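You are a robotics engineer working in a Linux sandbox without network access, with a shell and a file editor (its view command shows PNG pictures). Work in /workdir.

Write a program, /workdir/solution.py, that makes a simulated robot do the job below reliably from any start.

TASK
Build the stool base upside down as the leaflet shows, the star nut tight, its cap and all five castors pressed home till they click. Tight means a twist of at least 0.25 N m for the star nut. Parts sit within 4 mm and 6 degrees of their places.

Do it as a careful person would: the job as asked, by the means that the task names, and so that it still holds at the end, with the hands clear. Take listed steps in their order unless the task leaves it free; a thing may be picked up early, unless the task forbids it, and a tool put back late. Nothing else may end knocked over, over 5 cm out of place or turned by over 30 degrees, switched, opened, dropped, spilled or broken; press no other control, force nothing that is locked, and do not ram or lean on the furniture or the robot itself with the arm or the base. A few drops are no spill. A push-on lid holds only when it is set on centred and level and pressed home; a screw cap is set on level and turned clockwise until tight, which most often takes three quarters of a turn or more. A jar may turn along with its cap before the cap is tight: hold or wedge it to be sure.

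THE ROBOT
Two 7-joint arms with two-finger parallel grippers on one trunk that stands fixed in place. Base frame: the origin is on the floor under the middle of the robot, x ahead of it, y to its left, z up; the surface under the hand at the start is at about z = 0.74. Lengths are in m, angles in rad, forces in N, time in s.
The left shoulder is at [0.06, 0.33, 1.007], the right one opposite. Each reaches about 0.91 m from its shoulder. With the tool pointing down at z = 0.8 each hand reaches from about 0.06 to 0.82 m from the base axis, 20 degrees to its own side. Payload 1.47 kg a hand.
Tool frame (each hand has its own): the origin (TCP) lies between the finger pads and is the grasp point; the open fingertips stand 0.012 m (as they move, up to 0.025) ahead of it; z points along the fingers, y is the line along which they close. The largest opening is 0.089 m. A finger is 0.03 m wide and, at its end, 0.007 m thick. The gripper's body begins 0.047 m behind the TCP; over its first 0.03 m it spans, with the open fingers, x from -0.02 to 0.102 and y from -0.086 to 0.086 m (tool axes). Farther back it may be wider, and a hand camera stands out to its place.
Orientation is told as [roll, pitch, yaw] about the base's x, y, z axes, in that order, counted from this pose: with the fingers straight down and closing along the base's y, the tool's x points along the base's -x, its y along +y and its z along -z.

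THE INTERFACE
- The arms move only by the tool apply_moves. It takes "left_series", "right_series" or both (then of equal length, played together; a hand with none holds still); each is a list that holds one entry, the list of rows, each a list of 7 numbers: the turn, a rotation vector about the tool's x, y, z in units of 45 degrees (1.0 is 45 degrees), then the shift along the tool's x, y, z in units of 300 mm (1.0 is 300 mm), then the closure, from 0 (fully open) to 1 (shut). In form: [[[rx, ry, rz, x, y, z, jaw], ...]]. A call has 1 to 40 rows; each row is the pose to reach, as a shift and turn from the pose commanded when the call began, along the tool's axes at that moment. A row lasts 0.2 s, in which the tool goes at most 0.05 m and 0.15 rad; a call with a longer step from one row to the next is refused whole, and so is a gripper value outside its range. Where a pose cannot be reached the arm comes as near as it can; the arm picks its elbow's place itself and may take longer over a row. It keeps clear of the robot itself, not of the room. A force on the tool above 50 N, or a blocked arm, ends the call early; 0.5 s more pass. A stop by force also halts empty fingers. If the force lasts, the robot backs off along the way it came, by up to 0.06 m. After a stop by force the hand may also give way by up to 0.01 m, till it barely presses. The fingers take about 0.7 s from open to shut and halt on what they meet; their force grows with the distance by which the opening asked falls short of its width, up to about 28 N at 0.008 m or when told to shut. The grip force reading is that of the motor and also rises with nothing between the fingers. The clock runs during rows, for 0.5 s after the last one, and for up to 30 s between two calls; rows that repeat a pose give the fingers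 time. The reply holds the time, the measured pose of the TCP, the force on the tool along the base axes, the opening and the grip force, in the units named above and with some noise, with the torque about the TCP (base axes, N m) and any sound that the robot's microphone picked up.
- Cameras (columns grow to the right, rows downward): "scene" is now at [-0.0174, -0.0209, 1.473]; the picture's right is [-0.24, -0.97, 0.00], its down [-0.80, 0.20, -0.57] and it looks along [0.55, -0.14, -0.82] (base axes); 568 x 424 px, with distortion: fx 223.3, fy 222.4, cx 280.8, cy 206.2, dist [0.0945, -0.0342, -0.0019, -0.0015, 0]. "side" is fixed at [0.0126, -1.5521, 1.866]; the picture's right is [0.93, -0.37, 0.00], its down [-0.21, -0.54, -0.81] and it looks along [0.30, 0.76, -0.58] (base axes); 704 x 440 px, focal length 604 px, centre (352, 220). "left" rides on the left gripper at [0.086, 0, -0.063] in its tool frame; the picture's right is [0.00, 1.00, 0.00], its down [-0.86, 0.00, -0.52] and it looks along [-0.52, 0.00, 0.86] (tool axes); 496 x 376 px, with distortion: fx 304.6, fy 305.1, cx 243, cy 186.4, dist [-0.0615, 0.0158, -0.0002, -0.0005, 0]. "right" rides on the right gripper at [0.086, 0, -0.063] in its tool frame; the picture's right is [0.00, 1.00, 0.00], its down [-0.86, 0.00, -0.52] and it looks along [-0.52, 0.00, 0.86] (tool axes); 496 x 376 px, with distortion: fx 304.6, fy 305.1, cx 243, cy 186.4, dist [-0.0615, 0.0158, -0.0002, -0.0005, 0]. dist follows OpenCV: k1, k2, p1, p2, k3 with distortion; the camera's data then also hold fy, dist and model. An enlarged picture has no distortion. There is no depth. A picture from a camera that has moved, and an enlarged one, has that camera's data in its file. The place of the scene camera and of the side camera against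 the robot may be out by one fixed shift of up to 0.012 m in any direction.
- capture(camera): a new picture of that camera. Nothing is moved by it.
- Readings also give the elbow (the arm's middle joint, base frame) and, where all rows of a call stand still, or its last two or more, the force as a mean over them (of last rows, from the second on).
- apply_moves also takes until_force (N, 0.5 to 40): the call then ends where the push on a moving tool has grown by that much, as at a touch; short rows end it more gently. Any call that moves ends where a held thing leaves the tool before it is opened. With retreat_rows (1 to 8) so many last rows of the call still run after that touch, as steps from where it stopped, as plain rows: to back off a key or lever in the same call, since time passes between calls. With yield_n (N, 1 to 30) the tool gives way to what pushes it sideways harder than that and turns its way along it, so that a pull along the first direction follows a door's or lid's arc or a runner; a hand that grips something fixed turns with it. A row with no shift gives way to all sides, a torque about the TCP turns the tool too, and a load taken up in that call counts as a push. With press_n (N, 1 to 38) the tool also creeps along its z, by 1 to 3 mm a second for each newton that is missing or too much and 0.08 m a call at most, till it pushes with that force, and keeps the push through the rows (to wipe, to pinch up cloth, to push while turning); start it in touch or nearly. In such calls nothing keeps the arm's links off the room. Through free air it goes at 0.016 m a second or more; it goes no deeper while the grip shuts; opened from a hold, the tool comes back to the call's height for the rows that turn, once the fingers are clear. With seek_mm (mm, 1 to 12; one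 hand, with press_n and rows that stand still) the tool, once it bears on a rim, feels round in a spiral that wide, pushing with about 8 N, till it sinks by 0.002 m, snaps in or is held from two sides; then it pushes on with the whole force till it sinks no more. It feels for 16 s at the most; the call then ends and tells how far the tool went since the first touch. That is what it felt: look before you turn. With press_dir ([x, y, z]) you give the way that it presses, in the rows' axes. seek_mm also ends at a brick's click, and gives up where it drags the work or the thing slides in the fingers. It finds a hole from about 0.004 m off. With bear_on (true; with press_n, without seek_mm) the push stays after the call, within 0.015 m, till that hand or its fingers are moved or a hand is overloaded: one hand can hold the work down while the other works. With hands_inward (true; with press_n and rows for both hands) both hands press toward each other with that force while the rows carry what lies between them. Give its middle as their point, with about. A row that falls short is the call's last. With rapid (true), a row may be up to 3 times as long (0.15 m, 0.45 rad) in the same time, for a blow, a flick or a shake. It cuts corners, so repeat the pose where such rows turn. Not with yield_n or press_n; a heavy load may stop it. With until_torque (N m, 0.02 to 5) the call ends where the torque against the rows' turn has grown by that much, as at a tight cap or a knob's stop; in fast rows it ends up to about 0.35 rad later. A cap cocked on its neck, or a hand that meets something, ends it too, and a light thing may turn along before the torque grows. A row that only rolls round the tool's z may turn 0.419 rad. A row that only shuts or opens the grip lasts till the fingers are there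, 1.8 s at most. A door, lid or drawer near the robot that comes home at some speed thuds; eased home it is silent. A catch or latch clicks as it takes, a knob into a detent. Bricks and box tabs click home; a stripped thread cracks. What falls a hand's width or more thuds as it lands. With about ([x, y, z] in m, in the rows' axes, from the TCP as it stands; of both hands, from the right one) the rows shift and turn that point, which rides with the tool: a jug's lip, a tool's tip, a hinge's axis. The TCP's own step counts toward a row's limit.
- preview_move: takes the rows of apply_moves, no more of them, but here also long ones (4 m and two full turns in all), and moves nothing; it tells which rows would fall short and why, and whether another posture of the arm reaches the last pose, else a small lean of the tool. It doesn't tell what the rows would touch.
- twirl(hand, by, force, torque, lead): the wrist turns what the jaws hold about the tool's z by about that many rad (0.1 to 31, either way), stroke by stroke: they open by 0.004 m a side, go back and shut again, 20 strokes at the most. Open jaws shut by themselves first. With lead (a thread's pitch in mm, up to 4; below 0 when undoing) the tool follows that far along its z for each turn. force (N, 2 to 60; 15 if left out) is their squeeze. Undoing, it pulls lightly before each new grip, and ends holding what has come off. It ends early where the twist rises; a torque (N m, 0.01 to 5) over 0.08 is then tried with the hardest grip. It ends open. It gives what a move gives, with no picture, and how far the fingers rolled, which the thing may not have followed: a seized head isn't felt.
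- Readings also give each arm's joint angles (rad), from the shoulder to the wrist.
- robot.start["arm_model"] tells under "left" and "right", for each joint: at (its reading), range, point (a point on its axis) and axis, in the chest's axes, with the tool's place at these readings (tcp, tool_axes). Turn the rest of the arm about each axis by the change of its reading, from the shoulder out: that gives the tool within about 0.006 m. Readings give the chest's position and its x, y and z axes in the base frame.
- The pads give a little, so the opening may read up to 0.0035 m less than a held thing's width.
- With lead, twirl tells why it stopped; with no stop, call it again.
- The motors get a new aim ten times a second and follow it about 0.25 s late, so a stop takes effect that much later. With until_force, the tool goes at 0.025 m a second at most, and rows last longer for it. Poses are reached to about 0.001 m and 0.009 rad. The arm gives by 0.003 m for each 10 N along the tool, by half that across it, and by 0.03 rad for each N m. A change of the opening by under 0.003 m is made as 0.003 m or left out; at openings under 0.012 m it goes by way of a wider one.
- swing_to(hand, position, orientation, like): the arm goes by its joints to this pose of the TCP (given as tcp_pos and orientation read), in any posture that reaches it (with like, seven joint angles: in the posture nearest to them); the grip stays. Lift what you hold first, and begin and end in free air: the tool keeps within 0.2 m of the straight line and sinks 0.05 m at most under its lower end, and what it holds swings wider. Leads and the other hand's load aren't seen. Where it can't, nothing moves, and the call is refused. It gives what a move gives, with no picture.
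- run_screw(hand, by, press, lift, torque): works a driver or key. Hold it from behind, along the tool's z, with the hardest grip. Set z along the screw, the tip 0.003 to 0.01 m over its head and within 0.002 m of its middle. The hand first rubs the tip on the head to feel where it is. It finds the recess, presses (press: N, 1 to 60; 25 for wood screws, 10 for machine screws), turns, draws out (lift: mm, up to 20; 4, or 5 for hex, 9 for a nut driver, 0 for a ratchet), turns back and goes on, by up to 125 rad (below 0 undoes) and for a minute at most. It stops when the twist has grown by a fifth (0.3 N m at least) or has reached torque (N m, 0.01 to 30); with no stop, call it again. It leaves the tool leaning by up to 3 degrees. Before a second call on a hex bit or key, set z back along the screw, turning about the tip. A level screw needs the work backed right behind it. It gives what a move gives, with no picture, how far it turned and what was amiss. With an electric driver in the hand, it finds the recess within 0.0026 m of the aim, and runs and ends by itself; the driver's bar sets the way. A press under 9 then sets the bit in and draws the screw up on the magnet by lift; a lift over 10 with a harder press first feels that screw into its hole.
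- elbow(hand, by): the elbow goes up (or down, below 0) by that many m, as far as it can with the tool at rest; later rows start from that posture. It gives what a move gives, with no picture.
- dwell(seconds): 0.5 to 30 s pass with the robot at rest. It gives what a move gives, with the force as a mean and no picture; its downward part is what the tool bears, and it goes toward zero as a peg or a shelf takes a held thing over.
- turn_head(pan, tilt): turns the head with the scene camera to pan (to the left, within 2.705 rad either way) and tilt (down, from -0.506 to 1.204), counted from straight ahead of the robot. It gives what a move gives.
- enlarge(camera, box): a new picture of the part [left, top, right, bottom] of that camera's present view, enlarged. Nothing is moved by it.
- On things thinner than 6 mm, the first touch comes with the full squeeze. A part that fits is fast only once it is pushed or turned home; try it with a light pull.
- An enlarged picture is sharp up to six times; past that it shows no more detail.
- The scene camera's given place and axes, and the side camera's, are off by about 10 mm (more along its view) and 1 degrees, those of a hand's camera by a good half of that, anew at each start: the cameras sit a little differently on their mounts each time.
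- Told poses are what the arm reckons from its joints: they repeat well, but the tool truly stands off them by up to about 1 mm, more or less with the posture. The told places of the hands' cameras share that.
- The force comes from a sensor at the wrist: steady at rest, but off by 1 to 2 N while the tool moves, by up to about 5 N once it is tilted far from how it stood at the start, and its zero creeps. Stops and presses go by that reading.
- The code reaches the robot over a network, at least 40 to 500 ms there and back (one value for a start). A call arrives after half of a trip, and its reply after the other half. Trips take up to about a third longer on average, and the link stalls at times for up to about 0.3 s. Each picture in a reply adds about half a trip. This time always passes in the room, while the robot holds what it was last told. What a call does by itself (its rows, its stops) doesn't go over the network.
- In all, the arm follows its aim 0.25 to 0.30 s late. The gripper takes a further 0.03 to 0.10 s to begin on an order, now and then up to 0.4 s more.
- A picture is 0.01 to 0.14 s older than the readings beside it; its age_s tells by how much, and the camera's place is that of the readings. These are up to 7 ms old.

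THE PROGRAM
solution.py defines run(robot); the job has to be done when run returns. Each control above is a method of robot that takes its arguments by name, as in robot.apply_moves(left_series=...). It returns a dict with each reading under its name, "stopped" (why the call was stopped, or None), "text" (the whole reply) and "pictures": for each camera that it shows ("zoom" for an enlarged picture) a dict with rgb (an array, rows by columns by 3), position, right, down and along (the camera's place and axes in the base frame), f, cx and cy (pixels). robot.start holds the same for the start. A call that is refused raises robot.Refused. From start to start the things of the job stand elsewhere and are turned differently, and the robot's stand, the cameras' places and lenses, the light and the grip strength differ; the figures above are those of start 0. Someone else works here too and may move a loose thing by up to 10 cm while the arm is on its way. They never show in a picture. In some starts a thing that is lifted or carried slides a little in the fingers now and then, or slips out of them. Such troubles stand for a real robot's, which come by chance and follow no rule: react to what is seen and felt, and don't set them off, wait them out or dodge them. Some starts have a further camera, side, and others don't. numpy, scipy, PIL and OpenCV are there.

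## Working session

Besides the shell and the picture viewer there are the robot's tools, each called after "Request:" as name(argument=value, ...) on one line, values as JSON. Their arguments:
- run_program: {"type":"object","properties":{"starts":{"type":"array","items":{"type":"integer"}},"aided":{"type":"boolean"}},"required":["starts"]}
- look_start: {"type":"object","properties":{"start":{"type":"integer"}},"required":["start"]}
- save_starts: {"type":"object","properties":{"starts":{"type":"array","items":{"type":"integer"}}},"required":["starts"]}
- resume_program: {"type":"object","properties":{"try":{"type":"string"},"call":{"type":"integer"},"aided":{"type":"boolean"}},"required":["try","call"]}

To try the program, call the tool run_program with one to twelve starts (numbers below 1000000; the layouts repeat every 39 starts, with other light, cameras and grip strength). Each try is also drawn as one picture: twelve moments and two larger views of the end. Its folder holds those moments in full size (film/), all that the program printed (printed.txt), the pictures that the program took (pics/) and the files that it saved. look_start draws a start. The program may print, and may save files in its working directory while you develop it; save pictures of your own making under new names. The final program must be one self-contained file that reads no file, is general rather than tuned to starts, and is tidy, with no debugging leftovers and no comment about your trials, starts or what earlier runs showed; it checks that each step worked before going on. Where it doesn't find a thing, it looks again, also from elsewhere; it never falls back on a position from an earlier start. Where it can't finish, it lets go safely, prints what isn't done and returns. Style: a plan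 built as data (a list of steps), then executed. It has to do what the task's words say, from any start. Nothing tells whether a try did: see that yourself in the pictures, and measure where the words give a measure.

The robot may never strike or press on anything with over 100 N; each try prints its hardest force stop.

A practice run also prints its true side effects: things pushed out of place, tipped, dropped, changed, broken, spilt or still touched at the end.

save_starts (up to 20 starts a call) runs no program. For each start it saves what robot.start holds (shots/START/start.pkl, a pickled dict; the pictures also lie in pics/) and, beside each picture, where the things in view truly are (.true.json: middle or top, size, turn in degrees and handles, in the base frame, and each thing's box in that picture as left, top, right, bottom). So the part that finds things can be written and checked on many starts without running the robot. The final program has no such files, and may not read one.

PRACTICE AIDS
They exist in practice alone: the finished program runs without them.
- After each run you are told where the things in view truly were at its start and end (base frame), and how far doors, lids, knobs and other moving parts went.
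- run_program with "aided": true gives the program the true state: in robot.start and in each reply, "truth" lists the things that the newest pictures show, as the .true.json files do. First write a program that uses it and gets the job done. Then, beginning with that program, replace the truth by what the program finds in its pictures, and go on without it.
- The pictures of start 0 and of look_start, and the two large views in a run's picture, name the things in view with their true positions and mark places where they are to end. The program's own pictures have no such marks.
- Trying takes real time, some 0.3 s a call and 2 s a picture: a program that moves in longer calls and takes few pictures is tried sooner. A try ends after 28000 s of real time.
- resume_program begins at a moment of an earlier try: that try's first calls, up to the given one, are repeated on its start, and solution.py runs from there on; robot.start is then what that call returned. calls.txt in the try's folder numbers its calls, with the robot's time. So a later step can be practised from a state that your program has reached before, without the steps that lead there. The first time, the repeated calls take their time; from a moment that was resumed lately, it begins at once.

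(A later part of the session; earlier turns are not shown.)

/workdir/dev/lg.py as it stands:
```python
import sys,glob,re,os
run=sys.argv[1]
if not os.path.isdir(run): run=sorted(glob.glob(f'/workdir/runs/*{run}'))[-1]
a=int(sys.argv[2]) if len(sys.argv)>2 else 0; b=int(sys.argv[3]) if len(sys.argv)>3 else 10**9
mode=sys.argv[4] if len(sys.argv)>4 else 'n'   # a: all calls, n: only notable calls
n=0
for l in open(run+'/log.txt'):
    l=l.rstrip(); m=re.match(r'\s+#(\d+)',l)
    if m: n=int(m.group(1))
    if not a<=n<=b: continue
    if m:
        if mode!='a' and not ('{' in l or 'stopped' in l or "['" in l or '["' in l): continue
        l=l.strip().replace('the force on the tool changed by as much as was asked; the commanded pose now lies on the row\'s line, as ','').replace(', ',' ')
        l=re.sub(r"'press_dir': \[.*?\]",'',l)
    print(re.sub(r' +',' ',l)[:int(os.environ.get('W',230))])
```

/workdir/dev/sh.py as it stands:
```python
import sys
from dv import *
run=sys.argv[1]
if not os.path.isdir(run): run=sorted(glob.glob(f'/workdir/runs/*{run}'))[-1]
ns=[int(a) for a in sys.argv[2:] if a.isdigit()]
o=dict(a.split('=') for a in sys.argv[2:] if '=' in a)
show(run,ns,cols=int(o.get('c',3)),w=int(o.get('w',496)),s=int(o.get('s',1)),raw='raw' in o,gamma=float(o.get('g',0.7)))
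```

Request:
run_program(starts=[163,164,168,169,170,171,172,176,177,178,179,182])

```text
start 163: the program ran to its end; ended at 1744 s after 900 calls; force stops 0; side effects: none; picture: runs/021_start163/film.png
truly, at the start (base frame, m): base hub middle [0.542, -0.097, 0.778], turned 4.0 degrees; base leg middle [0.35, 0.325, 0.759], turned 87.0 degrees; base leg middle [0.45, 0.235, 0.759], turned 89.0 degrees; base leg middle [0.549, 0.335, 0.759], turned 122.0 degrees; base leg middle [0.48, 0.094, 0.759], turned -9.0 degrees; base leg middle [0.432, 0.019, 0.759], turned -177.0 degrees; clamp plate middle [0.828, -0.391, 0.747], turned 24.0 degrees; hub washer middle [0.672, 0.136, 0.759], turned -98.0 degrees; star nut middle [0.684, 0.027, 0.747], turned -158.0 degrees; thread cap middle [0.57, 0.162, 0.746], turned -18.0 degrees; grey castor middle [0.563, -0.234, 0.764], turned -146.0 degrees; grey castor middle [0.416, -0.224, 0.764], turned -11.0 degrees; grey castor middle [0.397, -0.092, 0.764], turned -61.0 degrees; grey castor middle [0.638, -0.452, 0.764], turned 28.0 degrees; grey castor middle [0.662, -0.301, 0.764], turned 6.0 degrees; castor block middle [0.446, -0.425, 0.754], turned -90.0 degrees
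truly, at the end (base frame, m): base hub middle [0.488, 0.075, 0.778], turned -144.0 degrees; base leg middle [0.524, -0.041, 0.759], turned -72.0 degrees; base leg middle [0.389, 0.143, 0.759], turned 144.0 degrees; base leg middle [0.523, 0.188, 0.759], turned 72.0 degrees; base leg middle [0.39, 0.002, 0.759], turned -143.0 degrees; base leg middle [0.606, 0.074, 0.759], turned 0.0 degrees; clamp plate middle [0.487, 0.073, 0.785], turned 65.0 degrees; hub washer middle [0.487, 0.074, 0.792], turned -95.0 degrees; star nut middle [0.486, 0.073, 0.801], turned -164.0 degrees; thread cap middle [0.486, 0.073, 0.815], turned -79.0 degrees; grey castor middle [0.562, -0.117, 0.789], turned -21.0 degrees; grey castor middle [0.689, 0.088, 0.789], turned 60.0 degrees; grey castor middle [0.332, -0.058, 0.789], turned -81.0 degrees; grey castor middle [0.314, 0.182, 0.789], turned -160.0 degrees; grey castor middle [0.544, 0.274, 0.789], turned 100.0 degrees; castor block middle [0.446, -0.425, 0.754], turned -90.0 degrees
find the parts: the views of the hub disagree
find the parts: the views of the hub disagree
find the parts: the views of the hub disagree
find the parts: the views of the hub disagree
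find the parts: the views of the hub disagree
find the parts: the views of the hub disagree
set the hub where the base has room: the leg slipped out of the fingers
all steps are done

start 164: the program ran to its end; ended at 1278 s after 578 calls; force stops 0; side effects: none; picture: runs/021_start164/film.png
truly, at the start (base frame, m): base hub middle [0.559, 0.015, 0.778], turned -113.0 degrees; base leg middle [0.391, 0.383, 0.759], turned 93.0 degrees; base leg middle [0.471, 0.421, 0.759], turned 81.0 degrees; base leg middle [0.586, 0.477, 0.759], turned 94.0 degrees; base leg middle [0.687, 0.169, 0.759], turned -99.0 degrees; base leg middle [0.51, 0.162, 0.759], turned 0.0 degrees; clamp plate middle [0.684, -0.413, 0.747], turned -173.0 degrees; hub washer middle [0.754, 0.371, 0.759], turned -85.0 degrees; star nut middle [0.665, 0.333, 0.747], turned 176.0 degrees; thread cap middle [0.758, 0.131, 0.746], turned -139.0 degrees; grey castor middle [0.488, -0.448, 0.764], turned -155.0 degrees; grey castor middle [0.688, -0.132, 0.764], turned 65.0 degrees; grey castor middle [0.405, -0.097, 0.764], turned 89.0 degrees; grey castor middle [0.731, 0.004, 0.764], turned 78.0 degrees; grey castor middle [0.759, -0.124, 0.764], turned -175.0 degrees; castor block middle [0.496, -0.275, 0.754], turned -90.0 degrees
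truly, at the end (base frame, m): base hub middle [0.53, 0.051, 0.778], turned 1.0 degrees; base leg middle [0.568, 0.166, 0.759], turned 73.0 degrees; base leg middle [0.571, -0.063, 0.759], turned -71.0 degrees; base leg middle [0.653, 0.053, 0.759], turned 1.0 degrees; base leg middle [0.435, 0.119, 0.759], turned 145.0 degrees; base leg middle [0.437, -0.021, 0.759], turned -143.0 degrees; clamp plate middle [0.533, 0.051, 0.785], turned 176.0 degrees; hub washer middle [0.533, 0.051, 0.792], turned -135.0 degrees; star nut middle [0.533, 0.051, 0.801], turned 107.0 degrees; thread cap middle [0.533, 0.051, 0.815], turned -45.0 degrees; grey castor middle [0.586, -0.146, 0.789], turned -127.0 degrees; grey castor middle [0.712, 0.056, 0.789], turned 171.0 degrees; grey castor middle [0.391, -0.074, 0.789], turned -27.0 degrees; grey castor middle [0.577, 0.229, 0.789], turned -147.0 degrees; grey castor middle [0.369, 0.148, 0.789], turned -107.0 degrees
all steps are done

start 168: the program ran to its end; ended at 1499 s after 592 calls; force stops 0; side effects: none; picture: runs/021_start168/film.png
truly, at the start (base frame, m): base hub middle [0.488, 0.065, 0.778], turned -18.0 degrees; base leg middle [0.516, 0.253, 0.759], turned -7.0 degrees; base leg middle [0.43, 0.415, 0.759], turned 85.0 degrees; base leg middle [0.542, 0.446, 0.759], turned 91.0 degrees; base leg middle [0.491, 0.443, 0.759], turned 89.0 degrees; base leg middle [0.32, 0.422, 0.759], turned 94.0 degrees; clamp plate middle [0.662, -0.262, 0.747], turned 119.0 degrees; hub washer middle [0.621, 0.379, 0.759], turned -92.0 degrees; star nut middle [0.724, 0.4, 0.747], turned 109.0 degrees; thread cap middle [0.66, 0.311, 0.746], turned -122.0 degrees; grey castor middle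 [0.456, -0.16, 0.764], turned 92.0 degrees; grey castor middle [0.409, -0.407, 0.764], turned -105.0 degrees; grey castor middle [0.629, -0.001, 0.764], turned 72.0 degrees; grey castor middle [0.487, -0.062, 0.764], turned -94.0 degrees; grey castor middle [0.332, 0.041, 0.764], turned 20.0 degrees; peg board middle [0.623, 0.444, 0.752], turned -92.0 degrees
truly, at the end (base frame, m): base hub middle [0.478, 0.099, 0.778], turned 94.0 degrees; base leg middle [0.469, 0.221, 0.759], turned 94.0 degrees; base leg middle [0.413, 0.0, 0.759], turned -123.0 degrees; base leg middle [0.362, 0.132, 0.759], turned 165.0 degrees; base leg middle [0.589, 0.146, 0.759], turned 22.0 degrees; base leg middle [0.553, 0.008, 0.759], turned -51.0 degrees; clamp plate middle [0.478, 0.102, 0.785], turned 161.0 degrees; hub washer middle [0.478, 0.101, 0.792], turned -154.0 degrees; star nut middle [0.478, 0.101, 0.801], turned 40.0 degrees; thread cap middle [0.478, 0.101, 0.815], turned -41.0 degrees; grey castor middle [0.585, -0.05, 0.789], turned -180.0 degrees; grey castor middle [0.461, 0.28, 0.789], turned -99.0 degrees; grey castor middle [0.304, 0.157, 0.789], turned 20.0 degrees; grey castor middle [0.381, -0.076, 0.789], turned -60.0 degrees; grey castor middle [0.661, 0.189, 0.789], turned 81.0 degrees; tilt mechanism middle [0.439, -0.815, 0.789], turned -90.0 degrees
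drop the five legs into the hub: the leg is no longer where it was
all steps are done

start 169: the program ran to its end; ended at 1347 s after 617 calls; force stops 0; side effects: none; picture: runs/021_start169/film.png
truly, at the start (base frame, m): base hub middle [0.451, 0.041, 0.778], turned 154.0 degrees; base leg middle [0.35, 0.227, 0.759], turned 95.0 degrees; base leg middle [0.42, 0.383, 0.759], turned 89.0 degrees; base leg middle [0.489, 0.375, 0.759], turned 91.0 degrees; base leg middle [0.58, 0.321, 0.759], turned 103.0 degrees; base leg middle [0.604, 0.052, 0.759], turned -120.0 degrees; clamp plate middle [0.621, -0.127, 0.747], turned -123.0 degrees; hub washer middle [0.71, 0.236, 0.759], turned -89.0 degrees; star nut middle [0.737, 0.471, 0.747], turned -61.0 degrees; thread cap middle [0.783, 0.345, 0.746], turned 17.0 degrees; grey castor middle [0.374, -0.446, 0.764], turned -135.0 degrees; grey castor middle [0.484, -0.177, 0.764], turned 119.0 degrees; grey castor middle [0.633, -0.431, 0.764], turned -123.0 degrees; grey castor middle [0.367, -0.161, 0.764], turned -92.0 degrees; grey castor middle [0.651, -0.324, 0.764], turned 158.0 degrees; castor block middle [0.446, -0.325, 0.754], turned -90.0 degrees
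truly, at the end (base frame, m): base hub middle [0.487, 0.056, 0.778], turned 143.0 degrees; base leg middle [0.521, -0.057, 0.759], turned -72.0 degrees; base leg middle [0.604, 0.056, 0.759], turned 0.0 degrees; base leg middle [0.388, -0.014, 0.759], turned -144.0 degrees; base leg middle [0.388, 0.128, 0.759], turned 143.0 degrees; base leg middle [0.523, 0.171, 0.759], turned 71.0 degrees; clamp plate middle [0.485, 0.058, 0.785], turned -45.0 degrees; hub washer middle [0.485, 0.057, 0.792], turned 72.0 degrees; star nut middle [0.485, 0.057, 0.801], turned -128.0 degrees; thread cap middle [0.485, 0.057, 0.815], turned -122.0 degrees; grey castor middle [0.336, 0.16, 0.789], turned -60.0 degrees; grey castor middle [0.33, -0.074, 0.789], turned -79.0 degrees; grey castor middle [0.549, 0.257, 0.789], turned 82.0 degrees; grey castor middle [0.665, 0.051, 0.789], turned -159.0 degrees; grey castor middle [0.559, -0.134, 0.789], turned -19.0 degrees; castor block middle [0.446, -0.325, 0.754], turned -90.0 degrees
drop the five legs into the hub: the leg is no longer where it was
press the five castors home: the left hand did not get where it was sent (out of reach)
all steps are done

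start 170: the program ran to its end; ended at 1894 s after 811 calls; force stops 0; side effects: none; picture: runs/021_start170/film.png
truly, at the start (base frame, m): base hub middle [0.518, -0.244, 0.778], turned 0.0 degrees; base leg middle [0.466, 0.324, 0.759], turned 87.0 degrees; base leg middle [0.548, 0.145, 0.759], turned 95.0 degrees; base leg middle [0.665, -0.137, 0.759], turned -174.0 degrees; base leg middle [0.646, 0.225, 0.759], turned 63.0 degrees; base leg middle [0.713, 0.015, 0.759], turned 148.0 degrees; clamp plate middle [0.767, -0.276, 0.747], turned -85.0 degrees; hub washer middle [0.777, 0.129, 0.759], turned -83.0 degrees; star nut middle [0.752, 0.406, 0.747], turned 70.0 degrees; thread cap middle [0.756, 0.341, 0.746], turned 165.0 degrees; grey castor middle [0.646, -0.261, 0.764], turned 145.0 degrees; grey castor middle [0.635, -0.373, 0.764], turned -137.0 degrees; grey castor middle [0.746, -0.431, 0.764], turned -110.0 degrees; grey castor middle [0.756, -0.533, 0.764], turned -88.0 degrees; grey castor middle [0.738, -0.632, 0.764], turned 64.0 degrees; castor block middle [0.546, -0.475, 0.754], turned -90.0 degrees
truly, at the end (base frame, m): base hub middle [0.583, -0.006, 0.778], turned -72.0 degrees; base leg middle [0.704, -0.01, 0.759], turned -1.0 degrees; base leg middle [0.619, -0.123, 0.759], turned -73.0 degrees; base leg middle [0.486, -0.078, 0.759], turned -144.0 degrees; base leg middle [0.622, 0.106, 0.759], turned 72.0 degrees; base leg middle [0.488, 0.063, 0.759], turned 143.0 degrees; clamp plate middle [0.584, -0.008, 0.785], turned -48.0 degrees; hub washer middle [0.584, -0.008, 0.792], turned -105.0 degrees; star nut middle [0.584, -0.008, 0.801], turned -42.0 degrees; thread cap middle [0.584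, -0.008, 0.815], turned 4.0 degrees; grey castor middle [0.441, -0.122, 0.789], turned -1.0 degrees; grey castor middle [0.657, -0.195, 0.789], turned -1.0 degrees; grey castor middle [0.648, 0.192, 0.789], turned 79.0 degrees; grey castor middle [0.44, 0.118, 0.789], turned 38.0 degrees; grey castor middle [0.494, 0.138, 0.771], turned 169.0 degrees; castor block middle [0.546, -0.475, 0.754], turned -90.0 degrees
drop the five legs into the hub: the leg is no longer where it was
press the five castors home: the right hand did not get where it was sent (out of reach)
press the five castors home: the castor slipped out of the fingers
press the five castors home: there is no way to take hold of the castor
press the five castors home: there is no way to take hold of the castor
press the five castors home: there is no way to take hold of the castor
press the five castors home: there is no way to take hold of the castor
press the five castors home: there is no way to take hold of the castor
press the five castors home: there is no way to take hold of the castor
not done: press the five castors home

start 171: the program ran to its end; ended at 1451 s after 684 calls; force stops 0; side effects: none; picture: runs/021_start171/film.png
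truly, at the start (base frame, m): base hub middle [0.543, 0.074, 0.778], turned 38.0 degrees; base leg middle [0.388, 0.43, 0.759], turned 92.0 degrees; base leg middle [0.499, 0.454, 0.759], turned -66.0 degrees; base leg middle [0.471, 0.237, 0.759], turned -14.0 degrees; base leg middle [0.596, 0.399, 0.759], turned 94.0 degrees; base leg middle [0.66, 0.423, 0.759], turned 94.0 degrees; clamp plate middle [0.685, -0.307, 0.747], turned -92.0 degrees; hub washer middle [0.751, 0.371, 0.759], turned -92.0 degrees; star nut middle [0.749, 0.085, 0.747], turned 81.0 degrees; thread cap middle [0.71, 0.235, 0.746], turned 156.0 degrees; grey castor middle [0.701, -0.118, 0.764], turned -67.0 degrees; grey castor middle [0.509, -0.116, 0.764], turned -140.0 degrees; grey castor middle [0.525, -0.414, 0.764], turned 56.0 degrees; grey castor middle [0.699, -0.022, 0.764], turned -59.0 degrees; grey castor middle [0.813, -0.233, 0.764], turned -123.0 degrees; castor block middle [0.489, -0.282, 0.754], turned -81.0 degrees
truly, at the end (base frame, m): base hub middle [0.54, 0.04, 0.778], turned -72.0 degrees; base leg middle [0.577, -0.076, 0.759], turned -72.0 degrees; base leg middle [0.66, 0.039, 0.759], turned 0.0 degrees; base leg middle [0.443, -0.032, 0.759], turned -145.0 degrees; base leg middle [0.443, 0.108, 0.759], turned 144.0 degrees; base leg middle [0.577, 0.152, 0.759], turned 72.0 degrees; clamp plate middle [0.54, 0.038, 0.785], turned -14.0 degrees; hub washer middle [0.54, 0.038, 0.792], turned 69.0 degrees; star nut middle [0.54, 0.038, 0.801], turned 90.0 degrees; thread cap middle [0.54, 0.038, 0.815], turned 177.0 degrees; grey castor middle [0.612, 0.213, 0.789], turned -40.0 degrees; grey castor middle [0.384, -0.09, 0.789], turned -82.0 degrees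; grey castor middle [0.589, -0.157, 0.789], turned -141.0 degrees; grey castor middle [0.39, 0.138, 0.789], turned -60.0 degrees; grey castor middle [0.727, 0.026, 0.789], turned -120.0 degrees
set the star nut on the stud: the nut slipped out of the fingers
press the five castors home: the castor slipped out of the fingers
all steps are done

start 172: the program ran to its end; ended at 216 s after 81 calls; force stops 0; side effects: none; picture: runs/021_start172/film.png
truly, at the start (base frame, m): base hub middle [0.558, -0.065, 0.778], turned -135.0 degrees; base leg middle [0.521, 0.09, 0.759], turned 9.0 degrees; base leg middle [0.477, 0.225, 0.759], turned -122.0 degrees; base leg middle [0.585, 0.255, 0.759], turned 95.0 degrees; base leg middle [0.694, 0.225, 0.759], turned -69.0 degrees; base leg middle [0.811, 0.384, 0.759], turned -1.0 degrees; clamp plate middle [0.683, -0.236, 0.747], turned -159.0 degrees; hub washer middle [0.829, 0.172, 0.759], turned -83.0 degrees; star nut middle [0.696, -0.043, 0.747], turned 112.0 degrees; thread cap middle [0.738, 0.037, 0.746], turned 19.0 degrees; grey castor middle [0.711, -0.41, 0.764], turned 117.0 degrees; grey castor middle [0.72, -0.549, 0.764], turned 6.0 degrees; grey castor middle [0.523, -0.227, 0.764], turned 107.0 degrees; grey castor middle [0.451, -0.561, 0.764], turned -24.0 degrees; grey castor middle [0.589, -0.59, 0.764], turned -113.0 degrees; castor block middle [0.546, -0.425, 0.754], turned -90.0 degrees
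truly, at the end (base frame, m): base hub middle [0.558, -0.066, 0.778], turned -135.0 degrees; base leg middle [0.521, 0.09, 0.759], turned 9.0 degrees; base leg middle [0.477, 0.225, 0.759], turned -122.0 degrees; base leg middle [0.585, 0.255, 0.759], turned 95.0 degrees; base leg middle [0.694, 0.225, 0.759], turned -69.0 degrees; base leg middle [0.811, 0.384, 0.759], turned -1.0 degrees; clamp plate middle [0.489, 0.412, 0.747], turned 59.0 degrees; hub washer middle [0.829, 0.172, 0.759], turned -83.0 degrees; star nut middle [0.696, -0.043, 0.747], turned 112.0 degrees; thread cap middle [0.738, 0.037, 0.746], turned 19.0 degrees; grey castor middle [0.711, -0.41, 0.764], turned 117.0 degrees; grey castor middle [0.72, -0.549, 0.764], turned 6.0 degrees; grey castor middle [0.523, -0.227, 0.764], turned 107.0 degrees; grey castor middle [0.451, -0.561, 0.764], turned -24.0 degrees; grey castor middle [0.589, -0.59, 0.764], turned -113.0 degrees; castor block middle [0.546, -0.425, 0.754], turned -90.0 degrees
set the hub where the base has room: the hub is not in the fingers as it was taken
set the hub where the base has room: there is no room to put down the hub
set the hub where the base has room: there is no room to put down the hub
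set the hub where the base has room: there is no room to put down the hub
set the hub where the base has room: there is no room to put down the hub
set the hub where the base has room: there is no room to put down the hub
set the hub where the base has room: there is no room to put down the hub
set the hub where the base has room: there is no room to put down the hub
withdrawing: there is no room to put down the hub
withdrawing: there is no room to put down the hub
not done: set the hub where the base has room; drop the five legs into the hub; lay the clamp plate over the stud; lay the washer on the plate; set the star nut on the stud; screw the star nut tight; press the cap home; press the five castors home

start 176: the program ran to its end; ended at 2112 s after 1233 calls; force stops 0; side effects: none; picture: runs/021_start176/film.png
truly, at the start (base frame, m): base hub middle [0.394, -0.106, 0.778], turned -60.0 degrees; base leg middle [0.391, 0.087, 0.759], turned 86.0 degrees; base leg middle [0.381, 0.287, 0.759], turned 87.0 degrees; base leg middle [0.499, 0.275, 0.759], turned 99.0 degrees; base leg middle [0.647, -0.059, 0.759], turned 69.0 degrees; base leg middle [0.567, 0.284, 0.759], turned 88.0 degrees; clamp plate middle [0.774, -0.387, 0.747], turned -62.0 degrees; hub washer middle [0.742, 0.238, 0.759], turned -118.0 degrees; star nut middle [0.556, 0.062, 0.747], turned -75.0 degrees; thread cap middle [0.529, 0.13, 0.746], turned 124.0 degrees; grey castor middle [0.323, -0.267, 0.764], turned -113.0 degrees; grey castor middle [0.496, -0.541, 0.764], turned 102.0 degrees; grey castor middle [0.533, -0.091, 0.764], turned 92.0 degrees; grey castor middle [0.374, -0.557, 0.764], turned 38.0 degrees; grey castor middle [0.493,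 -0.243, 0.764], turned -149.0 degrees; castor block middle [0.43, -0.368, 0.754], turned -96.0 degrees
truly, at the end (base frame, m): base hub middle [0.513, -0.05, 0.778], turned -108.0 degrees; base leg middle [0.476, 0.061, 0.759], turned 108.0 degrees; base leg middle [0.474, -0.167, 0.759], turned -108.0 degrees; base leg middle [0.609, 0.018, 0.759], turned 36.0 degrees; base leg middle [0.609, -0.123, 0.759], turned -36.0 degrees; base leg middle [0.392, -0.052, 0.759], turned 180.0 degrees; clamp plate middle [0.511, -0.053, 0.785], turned -147.0 degrees; hub washer middle [0.512, -0.053, 0.792], turned 32.0 degrees; star nut middle [0.512, -0.053, 0.801], turned 87.0 degrees; thread cap middle [0.512, -0.053, 0.815], turned -80.0 degrees; grey castor middle [0.323, -0.267, 0.764], turned -113.0 degrees; grey castor middle [0.458, -0.252, 0.789], turned -63.0 degrees; grey castor middle [0.449, 0.117, 0.789], turned -103.0 degrees; grey castor middle [0.685, -0.163, 0.789], turned 16.0 degrees; grey castor middle [0.329, -0.063, 0.789], turned -44.0 degrees; castor block middle [0.43, -0.368, 0.754], turned -96.0 degrees
set the hub where the base has room: the castor is not in the fingers as it was taken
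press the five castors home: no free way for the left hand
press the five castors home: the left hand did not get where it was sent (out of reach)
press the five castors home: no free way for the left hand
press the five castors home: the left hand did not get where it was sent (out of reach)
press the five castors home: the left hand did not get where it was sent (out of reach)
press the five castors home: the left hand did not get where it was sent (out of reach)
press the five castors home: the left hand did not get where it was sent (out of reach)
press the five castors home: the left hand did not get where it was sent (out of reach)
not done: press the five castors home

start 177: the program ran to its end; ended at 1401 s after 621 calls; force stops 0; side effects: none; picture: runs/021_start177/film.png
truly, at the start (base frame, m): base hub middle [0.587, -0.013, 0.778], turned 135.0 degrees; base leg middle [0.424, 0.408, 0.759], turned -108.0 degrees; base leg middle [0.462, 0.174, 0.759], turned 97.0 degrees; base leg middle [0.607, 0.166, 0.759], turned 5.0 degrees; base leg middle [0.538, 0.317, 0.759], turned 87.0 degrees; base leg middle [0.708, 0.033, 0.759], turned 89.0 degrees; clamp plate middle [0.675, -0.308, 0.747], turned 174.0 degrees; hub washer middle [0.757, 0.25, 0.759], turned -73.0 degrees; star nut middle [0.631, 0.307, 0.747], turned 123.0 degrees; thread cap middle [0.612, 0.22, 0.746], turned -5.0 degrees; grey castor middle [0.443, -0.552, 0.764], turned 173.0 degrees; grey castor middle [0.445, -0.036, 0.764], turned -21.0 degrees; grey castor middle [0.351, -0.557, 0.764], turned -24.0 degrees; grey castor middle [0.662, -0.14, 0.764], turned -93.0 degrees; grey castor middle [0.475, -0.185, 0.764], turned -58.0 degrees;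 castor block middle [0.446, -0.375, 0.754], turned -90.0 degrees
truly, at the end (base frame, m): base hub middle [0.503, -0.019, 0.778], turned 0.0 degrees; base leg middle [0.408, 0.051, 0.759], turned 144.0 degrees; base leg middle [0.543, -0.133, 0.759], turned -72.0 degrees; base leg middle [0.542, 0.095, 0.759], turned 72.0 degrees; base leg middle [0.409, -0.091, 0.759], turned -143.0 degrees; base leg middle [0.626, -0.019, 0.759], turned 0.0 degrees; clamp plate middle [0.506, -0.019, 0.785], turned 87.0 degrees; hub washer middle [0.505, -0.019, 0.792], turned -141.0 degrees; star nut middle [0.506, -0.019, 0.801], turned 40.0 degrees; thread cap middle [0.506, -0.019, 0.815], turned 8.0 degrees; grey castor middle [0.58, -0.212, 0.789], turned -28.0 degrees; grey castor middle [0.553, 0.158, 0.789], turned -148.0 degrees; grey castor middle [0.71, -0.007, 0.789], turned 51.0 degrees; grey castor middle [0.35, -0.152, 0.789], turned -89.0 degrees; grey castor middle [0.348, 0.079, 0.789], turned -88.0 degrees; castor block middle [0.446, -0.375, 0.754], turned -90.0 degrees
set the hub where the base has room: the castor is not where it was seen
drop the five legs into the hub: the leg slipped out of the fingers
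all steps are done

start 178: the program ran to its end; ended at 1389 s after 595 calls; force stops 0; side effects: none; picture: runs/021_start178/film.png
truly, at the start (base frame, m): base hub middle [0.397, 0.005, 0.778], turned 99.0 degrees; base leg middle [0.27, 0.175, 0.759], turned -45.0 degrees; base leg middle [0.265, 0.381, 0.759], turned 72.0 degrees; base leg middle [0.39, 0.3, 0.759], turned -93.0 degrees; base leg middle [0.45, 0.287, 0.759], turned 87.0 degrees; base leg middle [0.517, 0.342, 0.759], turned 93.0 degrees; clamp plate middle [0.687, -0.351, 0.747], turned 177.0 degrees; hub washer middle [0.59, 0.271, 0.759], turned -88.0 degrees; star nut middle [0.539, 0.178, 0.747], turned 35.0 degrees; thread cap middle [0.388, 0.129, 0.746], turned -146.0 degrees; grey castor middle [0.553, -0.075, 0.764], turned -135.0 degrees; grey castor middle [0.293, -0.181, 0.764], turned 175.0 degrees; grey castor middle [0.54, -0.24, 0.764], turned 130.0 degrees; grey castor middle [0.408, -0.156, 0.764], turned 84.0 degrees; grey castor middle [0.321, -0.487, 0.764], turned -162.0 degrees; castor block middle [0.346, -0.325, 0.754], turned -90.0 degrees
truly, at the end (base frame, m): base hub middle [0.39, -0.009, 0.778], turned -2.0 degrees; base leg middle [0.298, 0.064, 0.759], turned 142.0 degrees; base leg middle [0.293, -0.076, 0.759], turned -146.0 degrees; base leg middle [0.427, -0.124, 0.759], turned -73.0 degrees; base leg middle [0.431, 0.105, 0.759], turned 72.0 degrees; base leg middle [0.512, -0.012, 0.759], turned -1.0 degrees; clamp plate middle [0.392, -0.009, 0.785], turned 27.0 degrees; hub washer middle [0.392, -0.01, 0.792], turned 58.0 degrees; star nut middle [0.392, -0.009, 0.801], turned 135.0 degrees; thread cap middle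 [0.392, -0.009, 0.815], turned 106.0 degrees; grey castor middle [0.455, -0.21, 0.789], turned -69.0 degrees; grey castor middle [0.231, -0.134, 0.789], turned -88.0 degrees; grey castor middle [0.238, 0.094, 0.789], turned -89.0 degrees; grey castor middle [0.597, -0.001, 0.789], turned 51.0 degrees; grey castor middle [0.444, 0.164, 0.789], turned -130.0 degrees; castor block middle [0.346, -0.325, 0.754], turned -90.0 degrees
find the parts: the hub was not seen well enough to calibrate on
all steps are done

start 179: the program ran to its end; ended at 1462 s after 637 calls; force stops 0; side effects: none; picture: runs/021_start179/film.png
truly, at the start (base frame, m): base hub middle [0.673, 0.086, 0.778], turned -99.0 degrees; base leg middle [0.337, 0.221, 0.759], turned 94.0 degrees; base leg middle [0.393, 0.342, 0.759], turned 92.0 degrees; base leg middle [0.463, 0.284, 0.759], turned -100.0 degrees; base leg middle [0.575, 0.301, 0.759], turned 97.0 degrees; base leg middle [0.434, 0.033, 0.759], turned 25.0 degrees; clamp plate middle [0.715, -0.375, 0.747], turned -98.0 degrees; hub washer middle [0.708, 0.253, 0.759], turned -109.0 degrees; star nut middle [0.521, 0.479, 0.747], turned 91.0 degrees; thread cap middle [0.628, 0.432, 0.746], turned -5.0 degrees; grey castor middle [0.626, -0.059, 0.764], turned -180.0 degrees; grey castor middle [0.439, -0.531, 0.764], turned -155.0 degrees; grey castor middle [0.406, -0.117, 0.764], turned -12.0 degrees; grey castor middle [0.593, -0.492, 0.764], turned -84.0 degrees; grey castor middle [0.589, -0.154, 0.764], turned 175.0 degrees; castor block middle [0.446, -0.375, 0.754], turned -90.0 degrees
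truly, at the end (base frame, m): base hub middle [0.528, -0.019, 0.778], turned -172.0 degrees; base leg middle [0.407, -0.035, 0.759], turned -172.0 degrees; base leg middle [0.631, -0.075, 0.759], turned -28.0 degrees; base leg middle [0.612, 0.064, 0.759], turned 44.0 degrees; base leg middle [0.505, -0.137, 0.759], turned -100.0 degrees; base leg middle [0.474, 0.089, 0.759], turned 115.0 degrees; clamp plate middle [0.525, -0.019, 0.785], turned -74.0 degrees; hub washer middle [0.525, -0.019, 0.792], turned 175.0 degrees; star nut middle [0.525, -0.019, 0.801], turned 36.0 degrees; thread cap middle [0.525, -0.019, 0.815], turned -21.0 degrees; grey castor middle [0.683, -0.116, 0.789], turned -158.0 degrees; grey castor middle [0.668, 0.131, 0.789], turned 83.0 degrees; grey castor middle [0.495, -0.226, 0.789], turned -76.0 degrees; grey castor middle [0.454, 0.168, 0.789], turned 44.0 degrees; grey castor middle [0.345, -0.055, 0.789], turned -38.0 degrees; castor block middle [0.446, -0.375, 0.754], turned -90.0 degrees
drop the five legs into the hub: the leg slipped out of the fingers
drop the five legs into the hub: the leg is no longer where it was
all steps are done

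start 182: the program ran to its end; ended at 1893 s after 812 calls; force stops 0; side effects: none; picture: runs/021_start182/film.png
truly, at the start (base frame, m): base hub middle [0.673, -0.051, 0.778], turned 86.0 degrees; base leg middle [0.477, 0.29, 0.759], turned -102.0 degrees; base leg middle [0.565, 0.443, 0.759], turned -100.0 degrees; base leg middle [0.555, 0.113, 0.759], turned -88.0 degrees; base leg middle [0.707, 0.097, 0.759], turned -171.0 degrees; base leg middle [0.665, 0.273, 0.759], turned 103.0 degrees; clamp plate middle [0.725, -0.411, 0.747], turned -2.0 degrees; hub washer middle [0.803, 0.18, 0.759], turned -85.0 degrees; star nut middle [0.571, 0.311, 0.747], turned -178.0 degrees; thread cap middle [0.733, 0.336, 0.746], turned 151.0 degrees; grey castor middle [0.493, -0.103, 0.764], turned -133.0 degrees; grey castor middle [0.468, -0.516, 0.764], turned -157.0 degrees; grey castor middle [0.723, -0.211, 0.764], turned -119.0 degrees; grey castor middle [0.575, -0.209, 0.764], turned -169.0 degrees; grey castor middle [0.875, -0.336, 0.764], turned 32.0 degrees; castor block middle [0.546, -0.375, 0.754], turned -90.0 degrees
truly, at the end (base frame, m): base hub middle [0.604, -0.053, 0.778], turned 77.0 degrees; base leg middle [0.652, -0.161, 0.759], turned -66.0 degrees; base leg middle [0.724, -0.04, 0.759], turned 5.0 degrees; base leg middle [0.501, 0.01, 0.759], turned 150.0 degrees; base leg middle [0.63, 0.067, 0.759], turned 77.0 degrees; base leg middle [0.514, -0.13, 0.759], turned -138.0 degrees; clamp plate middle [0.604, -0.051, 0.785], turned 122.0 degrees; hub washer middle [0.604, -0.051, 0.792], turned -99.0 degrees; star nut middle [0.604, -0.051, 0.801], turned -171.0 degrees; thread cap middle [0.604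, -0.051, 0.815], turned 36.0 degrees; grey castor middle [0.684, -0.214, 0.789], turned 83.0 degrees; grey castor middle [0.805, -0.019, 0.789], turned 65.0 degrees; grey castor middle [0.451, 0.048, 0.789], turned 5.0 degrees; grey castor middle [0.456, -0.195, 0.789], turned -96.0 degrees; grey castor middle [0.648, 0.155, 0.789], turned 85.0 degrees; castor block middle [0.546, -0.375, 0.754], turned -90.0 degrees
press the five castors home: the castor is not seen in its place
press the five castors home: no castor was found
press the five castors home: no castor was found
press the five castors home: no castor was found
press the five castors home: no castor was found
press the five castors home: no castor was found
press the five castors home: no castor was found
press the five castors home: no castor was found
press the five castors home: no castor was found
not done: press the five castors home
```

```bash
cd /workdir/dev; grep -n "calibration\|TROUBLE\|found hub" ../runs/021_start163/log.txt | sed 's/  */ /g' | cut -c1-220 | head -40; grep -n "calibration\|TROUBLE\|found hub" ../runs/021_start178/log.txt | sed 's/  */ /g' | cut -c1-220 | head
```

```text
19:found hub [ 0.8204 -0.3845 0.7704] 1.02 0.16 0
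20:found hub [ 0.5372 -0.0909 0.7871] 2.8 0.76 0
21:found hub [0.2575 0.1675 0.7865] 0.77 0.19 0
32:calibration right [ 5.5 -5.2 9.3 3.5 -1.2 4.1] [ 0.5442 -0.0963 0.7398] [0.2 0.2 0.5 0.4 0.2 0.3 0.6] [0.77 0.76 0.83 0.84 0.84 0.8 0.87]
44:calibration left [ 0.8 0.7 -2.5 -11. 11.7 -0.6] [ 0.5438 -0.098 0.7402] [0.8 1.5 1.1 0.7 2. 2.3 2.3] [0.79 0.76 0.81 0.82 0.8 0.87 0.88]
45:TROUBLE find the parts the views of the hub disagree 
65:found hub [ 0.5439 -0.0967 0.7786] 2.83 0.76 0
66:found hub [ 0.8301 -0.3891 0.752 ] 0.95 0.16 0
67:found hub [0.964 0.5326 0.7754] 0.43 0.11 0
78:calibration right [ 5.6 -5.2 9.5 3.8 -1.3 2.5] [ 0.5442 -0.0963 0.7397] [0.2 0.2 0.1 0.2 0.2 0.4] [0.77 0.83 0.83 0.81 0.8 0.88]
90:calibration left [ 2.2 1. -2.4 -9. 6.4 -2.2] [ 0.5438 -0.0979 0.7402] [1.6 1.1 1.4 1.4 2. 1.6 2.2] [0.76 0.64 0.81 0.82 0.8 0.88 0.89]
91:TROUBLE find the parts the views of the hub disagree 
111:found hub [ 0.5443 -0.0961 0.7776] 2.72 0.72 0
112:found hub [ 0.8109 -0.3979 0.7717] 0.9 0.14 0
113:found hub [0.3148 0.5197 0.7705] 0.63 0.18 0
124:calibration right [ 5.5 -5.6 9.3 2.1 -0.8 3. ] [ 0.5441 -0.0963 0.7398] [0.1 0.1 0.4 0.2 0.3 0.4 0.4] [0.75 0.72 0.81 0.82 0.82 0.81 0.87]
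136:calibration left [ 0.2 0.9 -2.7 -10.1 14.6 1.2] [ 0.5438 -0.098 0.7403] [1. 1.6 1.3 0.6 1.9 2.1 2.6] [0.83 0.77 0.81 0.82 0.79 0.87 0.89]
137:TROUBLE find the parts the views of the hub disagree 
157:found hub [ 0.5437 -0.0963 0.7787] 2.82 0.75 0
158:found hub [ 0.8286 -0.3898 0.7581] 0.95 0.16 0
159:found hub [0.287 0.2179 0.787 ] 0.59 0.16 0
170:calibration right [ 5.5 -5.4 9.6 3.1 -1. 4.5] [ 0.5442 -0.0962 0.7396] [0.2 0.3 0.2 0.2 0.1 0.3 0.8] [0.77 0.75 0.84 0.82 0.82 0.8 0.88]
182:calibration left [ 0.8 0.6 -2.4 -10.8 11.9 -0.7] [ 0.5439 -0.0981 0.7401] [0.9 1.3 1.6 0.9 1.9 2.3 2.8] [0.78 0.74 0.8 0.81 0.8 0.88 0.89]
183:TROUBLE find the parts the views of the hub disagree 
203:found hub [ 0.5441 -0.0966 0.7777] 2.85 0.77 0
204:found hub [ 0.831 -0.3886 0.7506] 1.02 0.18 0
205:found hub [0.944 0.4937 0.774 ] 0.47 0.13 0
216:calibration right [ 5.6 -5.3 9.2 3.3 -1.1 3.1] [ 0.544 -0.0964 0.7398] [0.1 0.3 0.4 0.1 0.2 0.9] [0.77 0.82 0.82 0.82 0.8 0.87]
228:calibration left [ 1.7 1.2 -2.4 -8.6 8. -2.3] [ 0.5438 -0.098 0.7403] [1.5 1. 1.3 1. 2.2 1.8 2.4] [0.74 0.65 0.81 0.82 0.8 0.87 0.88]
229:TROUBLE find the parts the views of the hub disagree 
249:found hub [ 0.5446 -0.0963 0.7777] 2.7 0.71 0
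250:found hub [ 0.8259 -0.3895 0.773 ] 0.93 0.15 0
251:found hub [0.5677 0.3094 0.7681] 0.59 0.17 0
262:calibration right [ 5.9 -5.6 9.4 1.9 -2.5 3.7] [ 0.5442 -0.0962 0.7398] [0.2 0.2 0.1 0.1 0.1 0.2 0.2] [0.77 0.71 0.82 0.82 0.82 0.81 0.87]
274:calibration left [ 0.5 1.1 -3. -9.3 14.1 1.8] [ 0.5437 -0.0981 0.7407] [0.9 1.6 1.7 0.6 2.1 1.6 2.9] [0.82 0.77 0.81 0.82 0.8 0.87 0.88]
275:TROUBLE find the parts the views of the hub disagree 
295:found hub [ 0.5439 -0.0961 0.7782] 2.79 0.74 0
296:found hub [ 0.8272 -0.3915 0.7688] 0.94 0.16 0
297:found hub [0.2855 0.2187 0.784 ] 0.6 0.16 0
308:calibration right [ 5.8 -5.7 9.4 1.5 -1.9 5.2] [ 0.5441 -0.0964 0.7398] [0.1 0.1 0.2 0.4 0.2 0.2 0.8] [0.77 0.74 0.82 0.82 0.82 0.8 0.89]
19:found hub [0.3943 0.0184 0.7651] 3.05 0.82 0
20:found hub [ 0.6877 -0.3467 0.7842] 0.99 0.17 0
21:found hub [0.213 0.1946 0.7665] 0.73 0.16 0
32:TROUBLE find the parts the hub was not seen well enough to calibrate on 
52:found hub [ 0.697 -0.3285 0.7787] 1 0.17 0
53:found hub [ 0.3964 -0.0439 0.7656] 2.64 0.73 0
54:found hub [0.3555 0.6396 0.7671] 0.77 0.2 0
65:calibration right [ 5.2 -0.6 6.4 -0.1 7.3 3.8] [ 0.3971 -0.055 0.7396] [0.3 0.3 0.3 0.2 0.2 0.1] [0.64 0.8 0.82 0.86 0.8 0.8 ]
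77:calibration left [ 7.6 -3.7 -9.9 -6.7 10.2 -1.5] [ 0.396 -0.0554 0.7396] [0.2 0.3 0.2 0.2 0.3 0.3] [0.73 0.86 0.83 0.88 0.85 0.88]
```

```bash
cd /workdir/dev; W=200 python3 lg.py 021_start172 66 81 a | head -60
```

```text
#66 t=164.3 l apply [0.4946 0.4087 0.8232] F [0.3 0.2 -0.5] M [-0.01 0.1 0.06] gap 0.048 0
STATE 66 set_the_hub_wher real 312
pick hub right cost 0.02359 lean 0 0 slope 0 open 0.024 [0. 0. 0.0704]
#67 t=178.3 l apply [0.4944 0.4086 0.8713] F [-0.1 0.3 -0.2] M [-0.03 0.02 0.04] gap 0.048 0.1
#68 t=182.8 l swing [0.2796 0.5603 1.0607] F [0.0 0.1 -0.3] M [-0.01 -0.02 -0.03] gap 0.048 0
#69 t=186.0 r swing [0.5567 -0.0686 0.87] F [0.1 -0.2 -0.2] M [0.02 0.02 0.0] gap 0.0888 0
#70 look r [0.3 0.1 0.3 0.4 0.8 0.2]
hover [ 0.5 -0.49 -0.19 -0.09 0.02 0.7 ] 0.8837
#71 t=189.1 r apply [0.5553 -0.0664 0.8587] F [-0.3 -0.6 -0.7] M [0.07 -0.02 0.0] gap 0.0235 0
#72 t=192.1 r apply {'until_force': 6} [0.5562 -0.0679 0.8103] F [-0.2 -0.3 0.1] M [0.04 -0.02 0.0] gap 0.0235 0
#73 t=193.8 r apply [0.5562 -0.0679 0.8106] F [-0.4 -0.4 0.0] M [0.1 -0.03 0.03] gap 0.0091 27.6
#74 t=195.8 r apply [0.5563 -0.068 0.8448] F [0.3 -0.1 -5.5] M [0.01 0.05 0.0] gap 0.0091 27.8
#75 look r [ 0.2 -0.2 -0.6 -0.4 0.5 -1.5]
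load [ 1.2 -0.96 2.22 8.73 -2.08 36.97] 0.1779 0.0774
TROUBLE set the hub where the base has room the hub is not in the fingers as it was taken
#76 t=199.7 r apply [0.557 -0.068 0.9055] F [-0.4 -0.1 -5.7] M [0.0 -0.05 0.0] gap 0.0091 27.6
TROUBLE set the hub where the base has room there is no room to put down the hub
TROUBLE set the hub where the base has room there is no room to put down the hub
TROUBLE set the hub where the base has room there is no room to put down the hub
TROUBLE set the hub where the base has room there is no room to put down the hub
TROUBLE set the hub where the base has room there is no room to put down the hub
TROUBLE set the hub where the base has room there is no room to put down the hub
TROUBLE set the hub where the base has room there is no room to put down the hub
STATE 76 end real 367
#77 t=206.9 r apply {'until_force': 4} [0.5567 -0.0677 0.8362] F [-0.5 0.0 -5.3] M [-0.01 -0.06 0.01] gap 0.0091 27.6 stopped in row 8 (right hand): far along as the tool got
#78 t=208.5 r apply [0.5568 -0.0678 0.8363] F [0.1 -0.4 -0.2] M [0.05 0.03 0.0] gap 0.018 0.1
#79 t=210.2 r apply [0.5563 -0.068 0.8864] F [0.2 -0.3 -0.1] M [0.02 0.04 0.0] gap 0.018 0
#80 t=212.5 r apply [0.5565 -0.0679 0.9464] F [-0.3 -0.3 -0.1] M [0.03 -0.03 0.0] gap 0.018 0.1
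#81 t=215.8 r swing [0.2807 -0.5601 1.0601] F [0.2 -0.2 0.0] M [0.0 0.0 -0.01] gap 0.018 0
```

```bash
cd /workdir/dev; grep -h "^calibration" ../runs/02[01]*/log.txt | python3 -c "
import sys,re
import numpy as np
v=[]
for l in sys.stdin:
    m=re.findall(r'\[(.*?)\]',l);x=np.sort(np.array(m[2].split(),float));v.append((x[-2],x[-1]))
print(sorted(v)[::-1][:24])" | sed 's/np.float64//g'; python3 sh.py 021_start172 70 75 c=2 w=700 s=2
```

```text
[((2.3), (2.8)), ((2.3), (2.3)), ((2.2), (2.4)), ((2.1), (2.9)), ((2.1), (2.6)), ((2.0), (2.2)), ((1.9), (2.1)), ((0.6), (1.2)), ((0.6), (1.0)), ((0.6), (0.7)), ((0.6), (0.7)), ((0.6), (0.7)), ((0.6), (0.7)), ((0.6), (0.6)), ((0.5), (0.8)), ((0.5), (0.6)), ((0.5), (0.6)), ((0.5), (0.6)), ((0.5), (0.6)), ((0.5), (0.5)), ((0.5), (0.5)), ((0.4), (1.2)), ((0.4), (0.9)), ((0.4), (0.8))]
```

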